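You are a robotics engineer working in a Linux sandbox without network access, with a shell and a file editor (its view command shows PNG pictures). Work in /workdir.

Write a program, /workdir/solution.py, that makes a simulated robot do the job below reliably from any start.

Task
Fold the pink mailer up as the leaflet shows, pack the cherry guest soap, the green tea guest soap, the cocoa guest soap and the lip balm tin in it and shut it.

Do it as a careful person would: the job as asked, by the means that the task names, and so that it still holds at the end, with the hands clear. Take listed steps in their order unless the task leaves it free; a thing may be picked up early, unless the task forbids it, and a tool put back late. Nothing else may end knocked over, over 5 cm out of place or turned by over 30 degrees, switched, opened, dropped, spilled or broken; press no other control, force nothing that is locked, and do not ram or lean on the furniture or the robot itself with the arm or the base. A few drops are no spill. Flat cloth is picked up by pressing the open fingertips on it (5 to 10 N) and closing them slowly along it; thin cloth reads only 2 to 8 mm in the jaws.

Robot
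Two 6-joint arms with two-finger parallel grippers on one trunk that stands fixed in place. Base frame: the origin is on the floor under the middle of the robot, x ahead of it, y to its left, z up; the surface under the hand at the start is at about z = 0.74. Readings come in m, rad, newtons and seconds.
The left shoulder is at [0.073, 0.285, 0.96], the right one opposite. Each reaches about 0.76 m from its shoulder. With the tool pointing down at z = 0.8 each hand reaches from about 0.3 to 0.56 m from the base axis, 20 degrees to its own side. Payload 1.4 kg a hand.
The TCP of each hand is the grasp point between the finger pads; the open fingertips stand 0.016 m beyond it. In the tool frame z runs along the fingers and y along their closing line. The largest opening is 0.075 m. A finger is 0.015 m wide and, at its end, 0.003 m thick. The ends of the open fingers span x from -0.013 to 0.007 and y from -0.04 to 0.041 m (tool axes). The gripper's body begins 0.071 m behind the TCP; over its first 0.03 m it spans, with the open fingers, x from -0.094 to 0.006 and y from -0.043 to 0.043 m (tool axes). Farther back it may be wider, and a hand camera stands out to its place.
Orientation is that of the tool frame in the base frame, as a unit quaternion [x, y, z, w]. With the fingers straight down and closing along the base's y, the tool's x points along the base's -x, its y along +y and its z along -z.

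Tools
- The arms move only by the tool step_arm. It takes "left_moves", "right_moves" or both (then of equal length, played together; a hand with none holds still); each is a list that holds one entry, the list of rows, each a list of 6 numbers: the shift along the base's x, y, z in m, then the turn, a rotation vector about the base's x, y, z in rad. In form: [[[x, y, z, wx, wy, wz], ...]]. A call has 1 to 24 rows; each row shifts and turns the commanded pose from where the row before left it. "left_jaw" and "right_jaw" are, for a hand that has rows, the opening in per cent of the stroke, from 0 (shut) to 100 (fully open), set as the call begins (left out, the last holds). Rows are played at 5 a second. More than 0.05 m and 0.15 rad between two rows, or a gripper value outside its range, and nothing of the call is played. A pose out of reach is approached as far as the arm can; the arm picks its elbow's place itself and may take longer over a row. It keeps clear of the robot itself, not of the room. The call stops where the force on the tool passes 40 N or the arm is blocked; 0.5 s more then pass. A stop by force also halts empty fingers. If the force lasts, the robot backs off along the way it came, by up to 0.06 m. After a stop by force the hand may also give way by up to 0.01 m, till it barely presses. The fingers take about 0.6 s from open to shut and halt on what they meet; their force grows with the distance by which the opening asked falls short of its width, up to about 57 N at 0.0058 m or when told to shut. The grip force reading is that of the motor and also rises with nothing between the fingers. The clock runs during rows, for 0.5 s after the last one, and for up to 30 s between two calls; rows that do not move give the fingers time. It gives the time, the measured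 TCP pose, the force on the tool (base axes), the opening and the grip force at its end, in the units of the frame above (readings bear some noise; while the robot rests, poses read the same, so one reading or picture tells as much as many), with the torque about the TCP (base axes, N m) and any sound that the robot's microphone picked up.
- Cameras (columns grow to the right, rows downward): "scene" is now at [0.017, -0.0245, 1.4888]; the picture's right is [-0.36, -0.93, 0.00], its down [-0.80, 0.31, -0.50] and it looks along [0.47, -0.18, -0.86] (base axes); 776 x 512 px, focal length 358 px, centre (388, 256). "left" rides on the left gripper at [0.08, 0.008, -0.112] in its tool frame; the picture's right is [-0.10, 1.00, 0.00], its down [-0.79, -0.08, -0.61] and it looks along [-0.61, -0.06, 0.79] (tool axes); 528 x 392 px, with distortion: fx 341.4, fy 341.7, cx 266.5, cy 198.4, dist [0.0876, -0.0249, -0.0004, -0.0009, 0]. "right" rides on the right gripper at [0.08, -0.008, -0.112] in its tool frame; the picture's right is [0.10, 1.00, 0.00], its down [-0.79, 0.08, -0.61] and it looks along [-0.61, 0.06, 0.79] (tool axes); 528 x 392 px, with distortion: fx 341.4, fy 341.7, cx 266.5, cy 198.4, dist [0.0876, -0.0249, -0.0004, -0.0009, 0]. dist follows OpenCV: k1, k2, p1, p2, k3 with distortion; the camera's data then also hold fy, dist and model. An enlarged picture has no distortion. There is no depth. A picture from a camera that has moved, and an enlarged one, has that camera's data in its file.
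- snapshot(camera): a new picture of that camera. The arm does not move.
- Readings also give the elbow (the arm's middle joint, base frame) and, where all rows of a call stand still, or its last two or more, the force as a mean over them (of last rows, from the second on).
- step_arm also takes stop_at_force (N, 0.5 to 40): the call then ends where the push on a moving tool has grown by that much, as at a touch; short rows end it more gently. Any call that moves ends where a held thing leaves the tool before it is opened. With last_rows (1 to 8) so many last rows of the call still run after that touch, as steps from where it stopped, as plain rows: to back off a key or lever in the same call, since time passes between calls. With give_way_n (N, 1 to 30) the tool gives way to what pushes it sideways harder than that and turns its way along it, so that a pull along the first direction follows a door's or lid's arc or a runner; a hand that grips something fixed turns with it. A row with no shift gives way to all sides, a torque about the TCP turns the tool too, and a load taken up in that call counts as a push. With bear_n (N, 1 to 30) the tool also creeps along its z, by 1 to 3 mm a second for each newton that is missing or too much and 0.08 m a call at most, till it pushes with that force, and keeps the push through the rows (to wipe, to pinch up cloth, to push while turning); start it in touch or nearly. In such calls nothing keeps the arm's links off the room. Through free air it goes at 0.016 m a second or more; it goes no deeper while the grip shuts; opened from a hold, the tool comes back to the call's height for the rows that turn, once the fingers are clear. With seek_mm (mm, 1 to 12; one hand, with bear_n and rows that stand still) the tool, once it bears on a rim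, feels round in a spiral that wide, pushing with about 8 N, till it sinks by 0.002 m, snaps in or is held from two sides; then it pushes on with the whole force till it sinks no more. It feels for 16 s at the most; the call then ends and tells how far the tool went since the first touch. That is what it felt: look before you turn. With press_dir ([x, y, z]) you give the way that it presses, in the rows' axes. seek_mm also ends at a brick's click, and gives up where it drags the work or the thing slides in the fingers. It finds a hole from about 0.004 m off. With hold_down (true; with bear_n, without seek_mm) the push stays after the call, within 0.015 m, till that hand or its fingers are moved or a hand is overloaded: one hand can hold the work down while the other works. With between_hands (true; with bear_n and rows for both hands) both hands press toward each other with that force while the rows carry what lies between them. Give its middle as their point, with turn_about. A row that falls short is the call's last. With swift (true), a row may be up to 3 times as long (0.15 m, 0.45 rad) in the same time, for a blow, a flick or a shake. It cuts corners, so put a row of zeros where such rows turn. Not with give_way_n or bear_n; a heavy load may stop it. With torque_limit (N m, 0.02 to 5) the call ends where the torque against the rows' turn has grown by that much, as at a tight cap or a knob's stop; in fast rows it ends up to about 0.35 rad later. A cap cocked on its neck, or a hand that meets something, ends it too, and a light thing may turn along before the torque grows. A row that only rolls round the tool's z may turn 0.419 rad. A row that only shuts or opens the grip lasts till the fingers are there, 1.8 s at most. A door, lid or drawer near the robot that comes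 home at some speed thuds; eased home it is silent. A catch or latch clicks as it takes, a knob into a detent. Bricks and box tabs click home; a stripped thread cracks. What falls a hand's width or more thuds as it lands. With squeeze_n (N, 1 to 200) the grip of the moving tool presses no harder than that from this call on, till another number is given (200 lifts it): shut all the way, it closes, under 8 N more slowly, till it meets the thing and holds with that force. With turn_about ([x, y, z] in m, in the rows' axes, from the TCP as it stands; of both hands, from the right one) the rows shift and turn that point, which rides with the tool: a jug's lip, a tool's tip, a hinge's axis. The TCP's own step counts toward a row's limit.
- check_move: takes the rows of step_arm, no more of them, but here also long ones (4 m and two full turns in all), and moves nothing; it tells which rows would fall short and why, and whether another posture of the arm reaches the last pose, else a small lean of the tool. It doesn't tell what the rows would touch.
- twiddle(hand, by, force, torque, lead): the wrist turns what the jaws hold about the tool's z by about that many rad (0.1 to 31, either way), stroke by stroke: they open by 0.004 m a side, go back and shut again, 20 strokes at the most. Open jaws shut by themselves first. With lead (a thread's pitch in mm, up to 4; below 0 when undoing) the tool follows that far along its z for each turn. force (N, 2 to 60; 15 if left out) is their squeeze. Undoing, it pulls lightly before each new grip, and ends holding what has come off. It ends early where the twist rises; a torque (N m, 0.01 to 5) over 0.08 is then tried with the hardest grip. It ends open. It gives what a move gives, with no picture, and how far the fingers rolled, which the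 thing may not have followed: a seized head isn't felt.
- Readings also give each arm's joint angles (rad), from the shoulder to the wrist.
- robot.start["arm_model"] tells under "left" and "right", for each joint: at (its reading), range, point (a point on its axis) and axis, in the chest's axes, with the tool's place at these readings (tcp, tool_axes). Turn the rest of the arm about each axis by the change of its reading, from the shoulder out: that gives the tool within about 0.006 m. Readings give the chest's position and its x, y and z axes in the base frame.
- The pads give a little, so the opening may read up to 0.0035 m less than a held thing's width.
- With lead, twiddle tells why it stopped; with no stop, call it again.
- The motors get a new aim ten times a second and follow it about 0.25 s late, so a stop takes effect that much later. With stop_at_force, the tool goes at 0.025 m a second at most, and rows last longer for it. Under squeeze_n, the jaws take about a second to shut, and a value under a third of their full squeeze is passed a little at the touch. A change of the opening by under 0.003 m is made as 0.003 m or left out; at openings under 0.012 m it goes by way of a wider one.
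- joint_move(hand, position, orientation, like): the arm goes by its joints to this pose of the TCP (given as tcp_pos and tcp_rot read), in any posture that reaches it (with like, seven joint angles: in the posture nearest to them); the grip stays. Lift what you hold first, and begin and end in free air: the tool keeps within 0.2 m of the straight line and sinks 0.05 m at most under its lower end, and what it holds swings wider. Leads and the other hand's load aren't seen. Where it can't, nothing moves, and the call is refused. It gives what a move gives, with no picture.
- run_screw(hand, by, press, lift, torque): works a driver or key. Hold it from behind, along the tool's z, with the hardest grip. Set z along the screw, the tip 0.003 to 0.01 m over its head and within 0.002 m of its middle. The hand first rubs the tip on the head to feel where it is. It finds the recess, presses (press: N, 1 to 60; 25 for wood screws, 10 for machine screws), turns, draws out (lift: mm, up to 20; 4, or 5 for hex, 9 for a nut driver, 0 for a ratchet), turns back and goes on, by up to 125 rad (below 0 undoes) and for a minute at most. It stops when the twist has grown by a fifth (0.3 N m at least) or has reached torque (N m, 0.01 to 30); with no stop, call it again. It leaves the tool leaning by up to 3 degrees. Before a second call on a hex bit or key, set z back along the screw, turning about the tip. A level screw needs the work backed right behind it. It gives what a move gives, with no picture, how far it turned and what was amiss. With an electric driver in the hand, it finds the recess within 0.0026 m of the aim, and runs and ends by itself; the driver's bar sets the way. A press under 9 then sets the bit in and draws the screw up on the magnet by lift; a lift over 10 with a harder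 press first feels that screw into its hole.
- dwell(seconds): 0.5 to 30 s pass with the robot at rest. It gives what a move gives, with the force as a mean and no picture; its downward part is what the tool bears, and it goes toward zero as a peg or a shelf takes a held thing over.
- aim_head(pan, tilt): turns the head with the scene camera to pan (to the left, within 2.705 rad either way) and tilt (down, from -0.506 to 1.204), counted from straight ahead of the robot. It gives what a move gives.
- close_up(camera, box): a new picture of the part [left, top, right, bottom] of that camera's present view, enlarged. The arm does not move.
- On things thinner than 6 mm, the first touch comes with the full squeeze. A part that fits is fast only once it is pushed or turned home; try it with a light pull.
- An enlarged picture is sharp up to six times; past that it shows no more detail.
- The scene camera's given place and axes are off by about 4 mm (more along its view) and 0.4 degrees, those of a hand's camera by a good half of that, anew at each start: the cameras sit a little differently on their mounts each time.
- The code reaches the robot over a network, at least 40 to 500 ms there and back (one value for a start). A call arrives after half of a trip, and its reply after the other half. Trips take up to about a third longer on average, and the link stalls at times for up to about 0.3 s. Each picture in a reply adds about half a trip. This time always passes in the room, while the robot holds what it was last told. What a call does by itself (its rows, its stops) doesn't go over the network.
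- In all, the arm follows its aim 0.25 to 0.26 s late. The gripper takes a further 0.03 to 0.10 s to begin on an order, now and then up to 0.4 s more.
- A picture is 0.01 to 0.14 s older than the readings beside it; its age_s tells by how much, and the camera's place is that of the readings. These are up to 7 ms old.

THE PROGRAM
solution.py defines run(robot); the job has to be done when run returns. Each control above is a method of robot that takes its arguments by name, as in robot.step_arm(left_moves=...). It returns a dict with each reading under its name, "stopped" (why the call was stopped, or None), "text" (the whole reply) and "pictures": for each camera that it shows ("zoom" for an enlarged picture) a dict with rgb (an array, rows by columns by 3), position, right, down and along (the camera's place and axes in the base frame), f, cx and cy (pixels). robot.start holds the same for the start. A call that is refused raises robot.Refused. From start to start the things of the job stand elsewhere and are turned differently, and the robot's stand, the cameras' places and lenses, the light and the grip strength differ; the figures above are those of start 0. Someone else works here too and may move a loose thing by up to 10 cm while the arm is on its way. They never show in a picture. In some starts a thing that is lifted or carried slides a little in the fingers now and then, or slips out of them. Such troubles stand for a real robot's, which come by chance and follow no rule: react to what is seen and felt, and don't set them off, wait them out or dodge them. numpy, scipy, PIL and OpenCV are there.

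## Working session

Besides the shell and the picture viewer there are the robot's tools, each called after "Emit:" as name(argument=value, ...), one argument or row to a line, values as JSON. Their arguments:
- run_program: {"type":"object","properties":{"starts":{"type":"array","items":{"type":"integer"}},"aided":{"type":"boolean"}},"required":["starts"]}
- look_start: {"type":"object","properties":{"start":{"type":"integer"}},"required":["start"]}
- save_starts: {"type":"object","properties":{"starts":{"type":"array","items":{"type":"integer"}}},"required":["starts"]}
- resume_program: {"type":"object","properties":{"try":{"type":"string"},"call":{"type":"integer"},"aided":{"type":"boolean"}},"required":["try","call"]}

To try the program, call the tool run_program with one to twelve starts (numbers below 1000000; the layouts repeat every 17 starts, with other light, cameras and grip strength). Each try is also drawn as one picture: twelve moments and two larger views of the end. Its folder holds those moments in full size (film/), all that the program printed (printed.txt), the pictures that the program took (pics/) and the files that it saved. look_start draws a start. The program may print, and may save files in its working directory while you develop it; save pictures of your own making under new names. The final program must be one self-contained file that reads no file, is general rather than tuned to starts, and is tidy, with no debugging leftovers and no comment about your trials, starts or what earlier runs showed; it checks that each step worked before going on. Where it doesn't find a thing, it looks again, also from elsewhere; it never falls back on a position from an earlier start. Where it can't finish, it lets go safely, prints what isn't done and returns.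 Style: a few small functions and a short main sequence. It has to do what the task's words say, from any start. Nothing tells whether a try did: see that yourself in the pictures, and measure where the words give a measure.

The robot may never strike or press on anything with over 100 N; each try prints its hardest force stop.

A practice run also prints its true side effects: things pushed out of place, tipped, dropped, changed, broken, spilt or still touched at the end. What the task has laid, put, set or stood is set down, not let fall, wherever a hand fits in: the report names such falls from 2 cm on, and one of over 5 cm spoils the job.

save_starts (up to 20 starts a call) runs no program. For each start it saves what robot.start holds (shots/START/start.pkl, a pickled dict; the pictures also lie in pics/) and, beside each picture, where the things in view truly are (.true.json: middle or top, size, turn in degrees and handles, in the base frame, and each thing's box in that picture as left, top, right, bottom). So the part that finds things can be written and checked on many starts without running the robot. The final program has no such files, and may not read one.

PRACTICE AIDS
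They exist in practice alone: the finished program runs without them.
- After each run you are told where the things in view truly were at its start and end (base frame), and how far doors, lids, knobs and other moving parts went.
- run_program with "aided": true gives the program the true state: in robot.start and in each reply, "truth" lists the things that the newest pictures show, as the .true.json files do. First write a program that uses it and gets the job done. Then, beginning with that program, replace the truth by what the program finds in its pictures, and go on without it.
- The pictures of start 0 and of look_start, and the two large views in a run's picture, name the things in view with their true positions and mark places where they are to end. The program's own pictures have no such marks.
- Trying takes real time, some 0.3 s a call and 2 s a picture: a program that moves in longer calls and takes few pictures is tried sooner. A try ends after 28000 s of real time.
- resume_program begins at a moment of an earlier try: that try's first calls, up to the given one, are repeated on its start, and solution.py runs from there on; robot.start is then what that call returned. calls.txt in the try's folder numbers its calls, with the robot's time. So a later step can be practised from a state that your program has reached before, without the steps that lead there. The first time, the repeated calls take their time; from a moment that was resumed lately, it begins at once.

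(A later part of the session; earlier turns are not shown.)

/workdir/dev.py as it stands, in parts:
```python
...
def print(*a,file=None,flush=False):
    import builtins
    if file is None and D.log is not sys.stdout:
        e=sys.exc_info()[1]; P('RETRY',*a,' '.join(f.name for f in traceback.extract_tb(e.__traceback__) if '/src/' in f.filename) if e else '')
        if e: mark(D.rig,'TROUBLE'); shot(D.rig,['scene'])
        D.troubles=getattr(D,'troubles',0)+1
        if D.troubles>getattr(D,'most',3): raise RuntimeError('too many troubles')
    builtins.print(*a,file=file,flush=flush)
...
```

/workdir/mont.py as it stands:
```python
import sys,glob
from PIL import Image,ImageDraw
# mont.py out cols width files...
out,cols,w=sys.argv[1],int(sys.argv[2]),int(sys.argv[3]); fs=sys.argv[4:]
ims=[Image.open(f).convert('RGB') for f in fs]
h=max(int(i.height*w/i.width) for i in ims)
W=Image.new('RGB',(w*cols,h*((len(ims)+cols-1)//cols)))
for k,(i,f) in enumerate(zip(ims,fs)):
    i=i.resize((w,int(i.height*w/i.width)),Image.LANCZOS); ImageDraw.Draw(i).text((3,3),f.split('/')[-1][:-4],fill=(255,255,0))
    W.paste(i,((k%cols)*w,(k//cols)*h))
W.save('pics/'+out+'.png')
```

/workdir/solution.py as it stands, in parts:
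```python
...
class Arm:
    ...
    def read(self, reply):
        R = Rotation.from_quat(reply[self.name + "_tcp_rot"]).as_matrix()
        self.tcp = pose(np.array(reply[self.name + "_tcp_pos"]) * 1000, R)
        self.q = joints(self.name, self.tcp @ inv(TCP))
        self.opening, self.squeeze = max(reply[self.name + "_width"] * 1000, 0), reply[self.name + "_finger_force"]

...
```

```bash
cd /workdir && F=""; for n in 267 268 269 270 271 277 278 279 280 281 282 283; do F="$F $(ls runs/175_start$n/pics/*.png | tail -1)"; done; python3 mont.py m 4 450 $F; cp pics/m.png pics/end175.png; F=""; for n in 267 282; do F="$F $(ls runs/175_start$n/film/*.png | tail -6)"; done; python3 mont.py m 6 320 $F; sed -n '/^def lid_cost/,/^def find_things/p' solution.py; sed -n '/^def set_box/,/^def fold_box/p' solution.py; grep -n "does not reach there" -B8 -A3 solution.py; sed -n '/^def lock/,/^def clamp_side/p' solution.py
```

```text
def lid_cost(hand):
    return worry(np.min([hand.room(hand.posture(k.T), k.jaw, mates=()) for k in closing_keys()], 0))


def end_jobs(closer):
    """What both hands do at the folded box, and what this one does to shut it."""
    def at_tuck(hand, state, v, heading):
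        return hand, Key(hand.panel("tuck", **state) @ pinch((283, v), heading, -1), ZERO, ZERO, ZERO, 3, {})

    return [(hand, key((29, 44, z), tilt(-90, 20, 0))) for hand in (closer, closer.mate) for z in (8, 100)] + \
           [at_tuck(closer, state, 0, 195) for state in TUCK_FOLD[::3]] + [at_tuck(closer.mate, TUCK_FOLD[0], 25, 225)] + \
           [(closer, k) for k in closing_keys()[::3]]


def close_box(rig):
    closer = min(rig.hands.values(), key=lid_cost)
    for hand in (closer, closer.mate):
        if hand.angle("wing") < 75 and hand.angle("lid") < 30:
            if hand.held:
                let_go(hand)
            hand.park()
            hold_tuck(hand.mate, TUCK_FOLD if hand.mate is closer else TUCK_FOLD[:1])
            fold_wing(hand)
    if closer.mate.held:
        let_go(closer.mate)
    closer.mate.park()
    if closer.angle("tuck") < 35 and closer.angle("lid") < 30:
        hold_tuck(closer, TUCK_FOLD)
        fold_tuck(closer)
    shut_lid(closer)


def find_things(rig):
def set_box(hand):
    """Slides the folded box to where it is packed and shut best, lets go and sees that it holds together."""
    rig = hand.rig
    plans = [best_way(rig, [*end_jobs(closer), (hand, carry(hand))], together=False) for closer in rig.hands.values()]
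    hand.mate.park()
    shift(hand, min(plans, key=lambda plan: plan[1])[0])
    let_go(hand)
    inspect(hand, left_outer=12, right_outer=12)
    for hand in rig.hands.values():
        if hand.angle("outer") < 78:
            hand.locked = False
            hand.expect(top=55, inner=57)
    require(hand.locked and hand.mate.locked, "a side wall has come open")


def fold_box(rig):
664-        some = np.flatnonzero(slack >= min(slack.max(), 0.05))
665-        rooms = [self.room(q[some], k.jaw, k.state, aim=aim[some], **options) for q, aim, k in zip(postures, commands, keys)]
666-        cost = cost[some] + worry(np.min(rooms, 0))
667-        best = some[cost.argmin()]
668-        return [k._replace(T=k.T[best]) for k in keys], best, cost.min()
669-
670-    def rows(self, path, step, turn):
671-        rows = []
672:        require((abs(np.clip(path, LOW, HIGH) - path) < [0.1, 0.1, 1.2, 0.1, 0.1, 0.1]).all(), f"the {self.name} hand does not reach there")
673-        path = np.clip(path, LOW, HIGH)
674-        for a, b in zip([self.aim, *path], path):
675-            fine = chain(self.name, np.linspace(a, b, 7))[6] @ TCP
--
993-
994-
995-def sweep(hand, stages, most=180, **options):
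996-    """One key of each stage, so that the hand has room all along and turns little, and by most degrees at a time."""
997-    ways, total, last = None, None, None
998-    for k, cost in stages:
999-        q = hand.posture(k.T)
1000-        some = np.flatnonzero((np.minimum(q - LOW, HIGH - q).min(1) > 0.08) & (cost < 99) | (len(q) == 1))
1001:        require(len(some), f"the {hand.name} hand does not reach there")
1002-        q, R = q[some], k.T[some, :3, :3].reshape(-1, 9)
1003-        cost = cost[some] + worry(hand.room(q, k.jaw, k.state, **options))
1004-        if ways is None:
def lock(hand):
    """The palm presses on the top of the lightly squeezed wall until its tabs hook, and then, with open fingers, clicks them home."""
    rig = hand.rig
    squeeze_wall(hand)
    rest = hand.posture(pose(np.minimum(hand.place()[:3, 3], [45, 199, 25]), rot(Y, -2) @ hand.place()[:3, :3]))

    def lag(down, up):
        return hand.leaning(rest, (up - down) * Z, PALM, np.cross(hand.tip()[:3, :3] @ -PALM, up * Z), 0.24) - rest

    def press(hard, **options):
        hand.go(*rest + lag(12, 2) + np.outer(PULSE, hard - lag(12, 2)), step=45, turn=0.14, **options)

    for count, effort in enumerate((1, 1, 1.1, 1.2, 1.3, 1.3, 1.3)):
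        if count:
            squeeze_lightly(hand)
        hand.go(rest + lag(12, 2), step=4, turn=0.03, rest=2)
        for load in ((25, 6), (35, 10), (42, 15)):
            press(effort * lag(*load))
        press(effort * lag(24, 0), jaw=15, squeeze_n=200)
        for _ in range(2 * ("click" in rig.heard)):
            press(1.3 * lag(24, 0))
        hand.go(rest)
        if "click" in rig.heard:
            break
    hand.locked = True
    hand.expect(outer=90, top=88, inner=92, front_ear=90, back_ear=90, front=88, back=88)


def clamp_side(hand):
```

View /workdir/pics/end175.png

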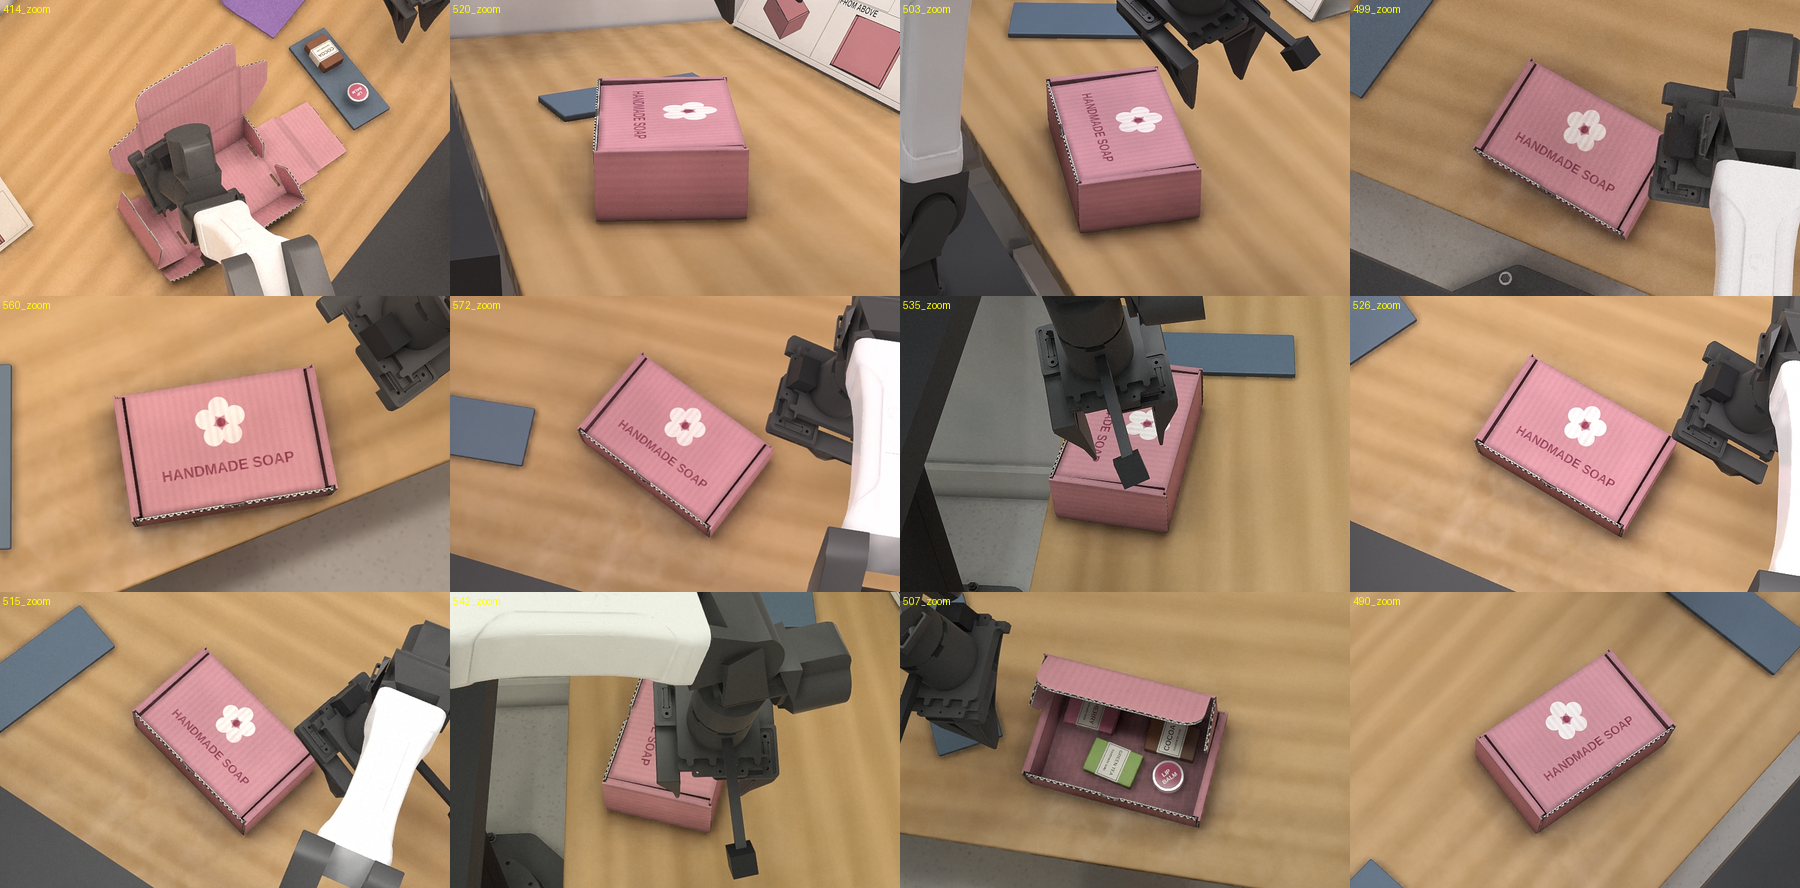

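View /workdir/pics/m.png

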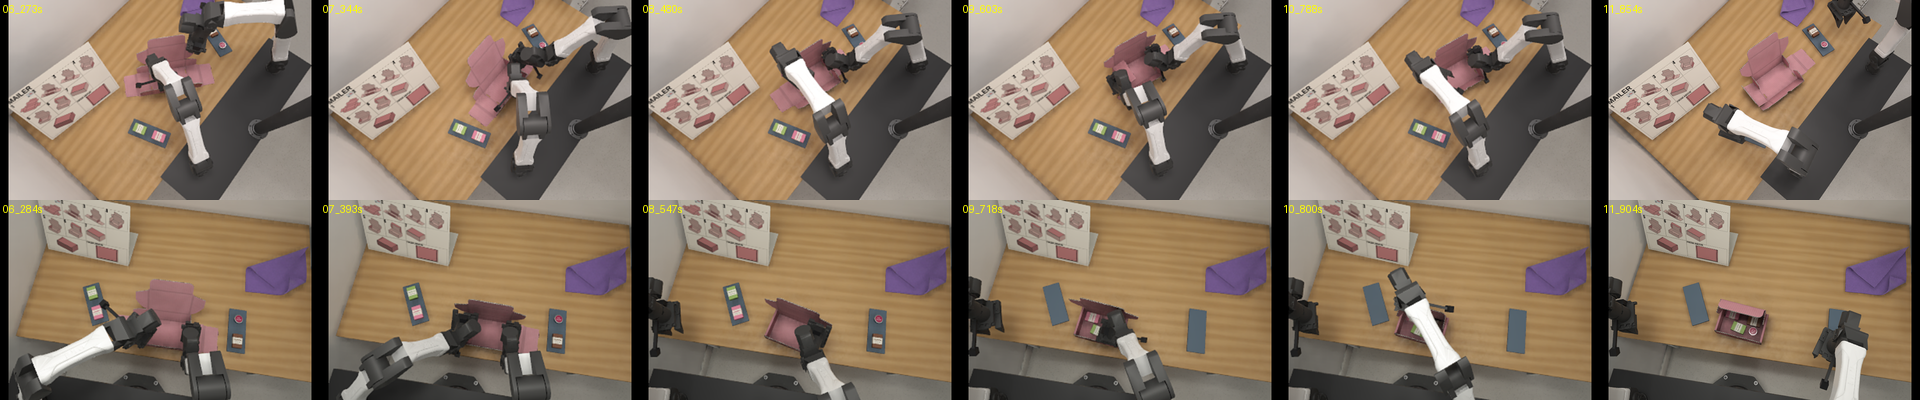

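```bash
cd /workdir && md5sum solution.py solution_174.py && python3 -c "import ast;ast.parse(open('solution.py').read());print('parses')" && wc -l solution.py && grep -nE "open\(|pickle|np\.load|imread|truth|imwrite|\.save\(" solution.py; echo "grep done"
```

```text
92c4f02c4ae03530ce2d31344b05dfe4  solution.py
92c4f02c4ae03530ce2d31344b05dfe4  solution_174.py
parses
1934 solution.py
grep done
```

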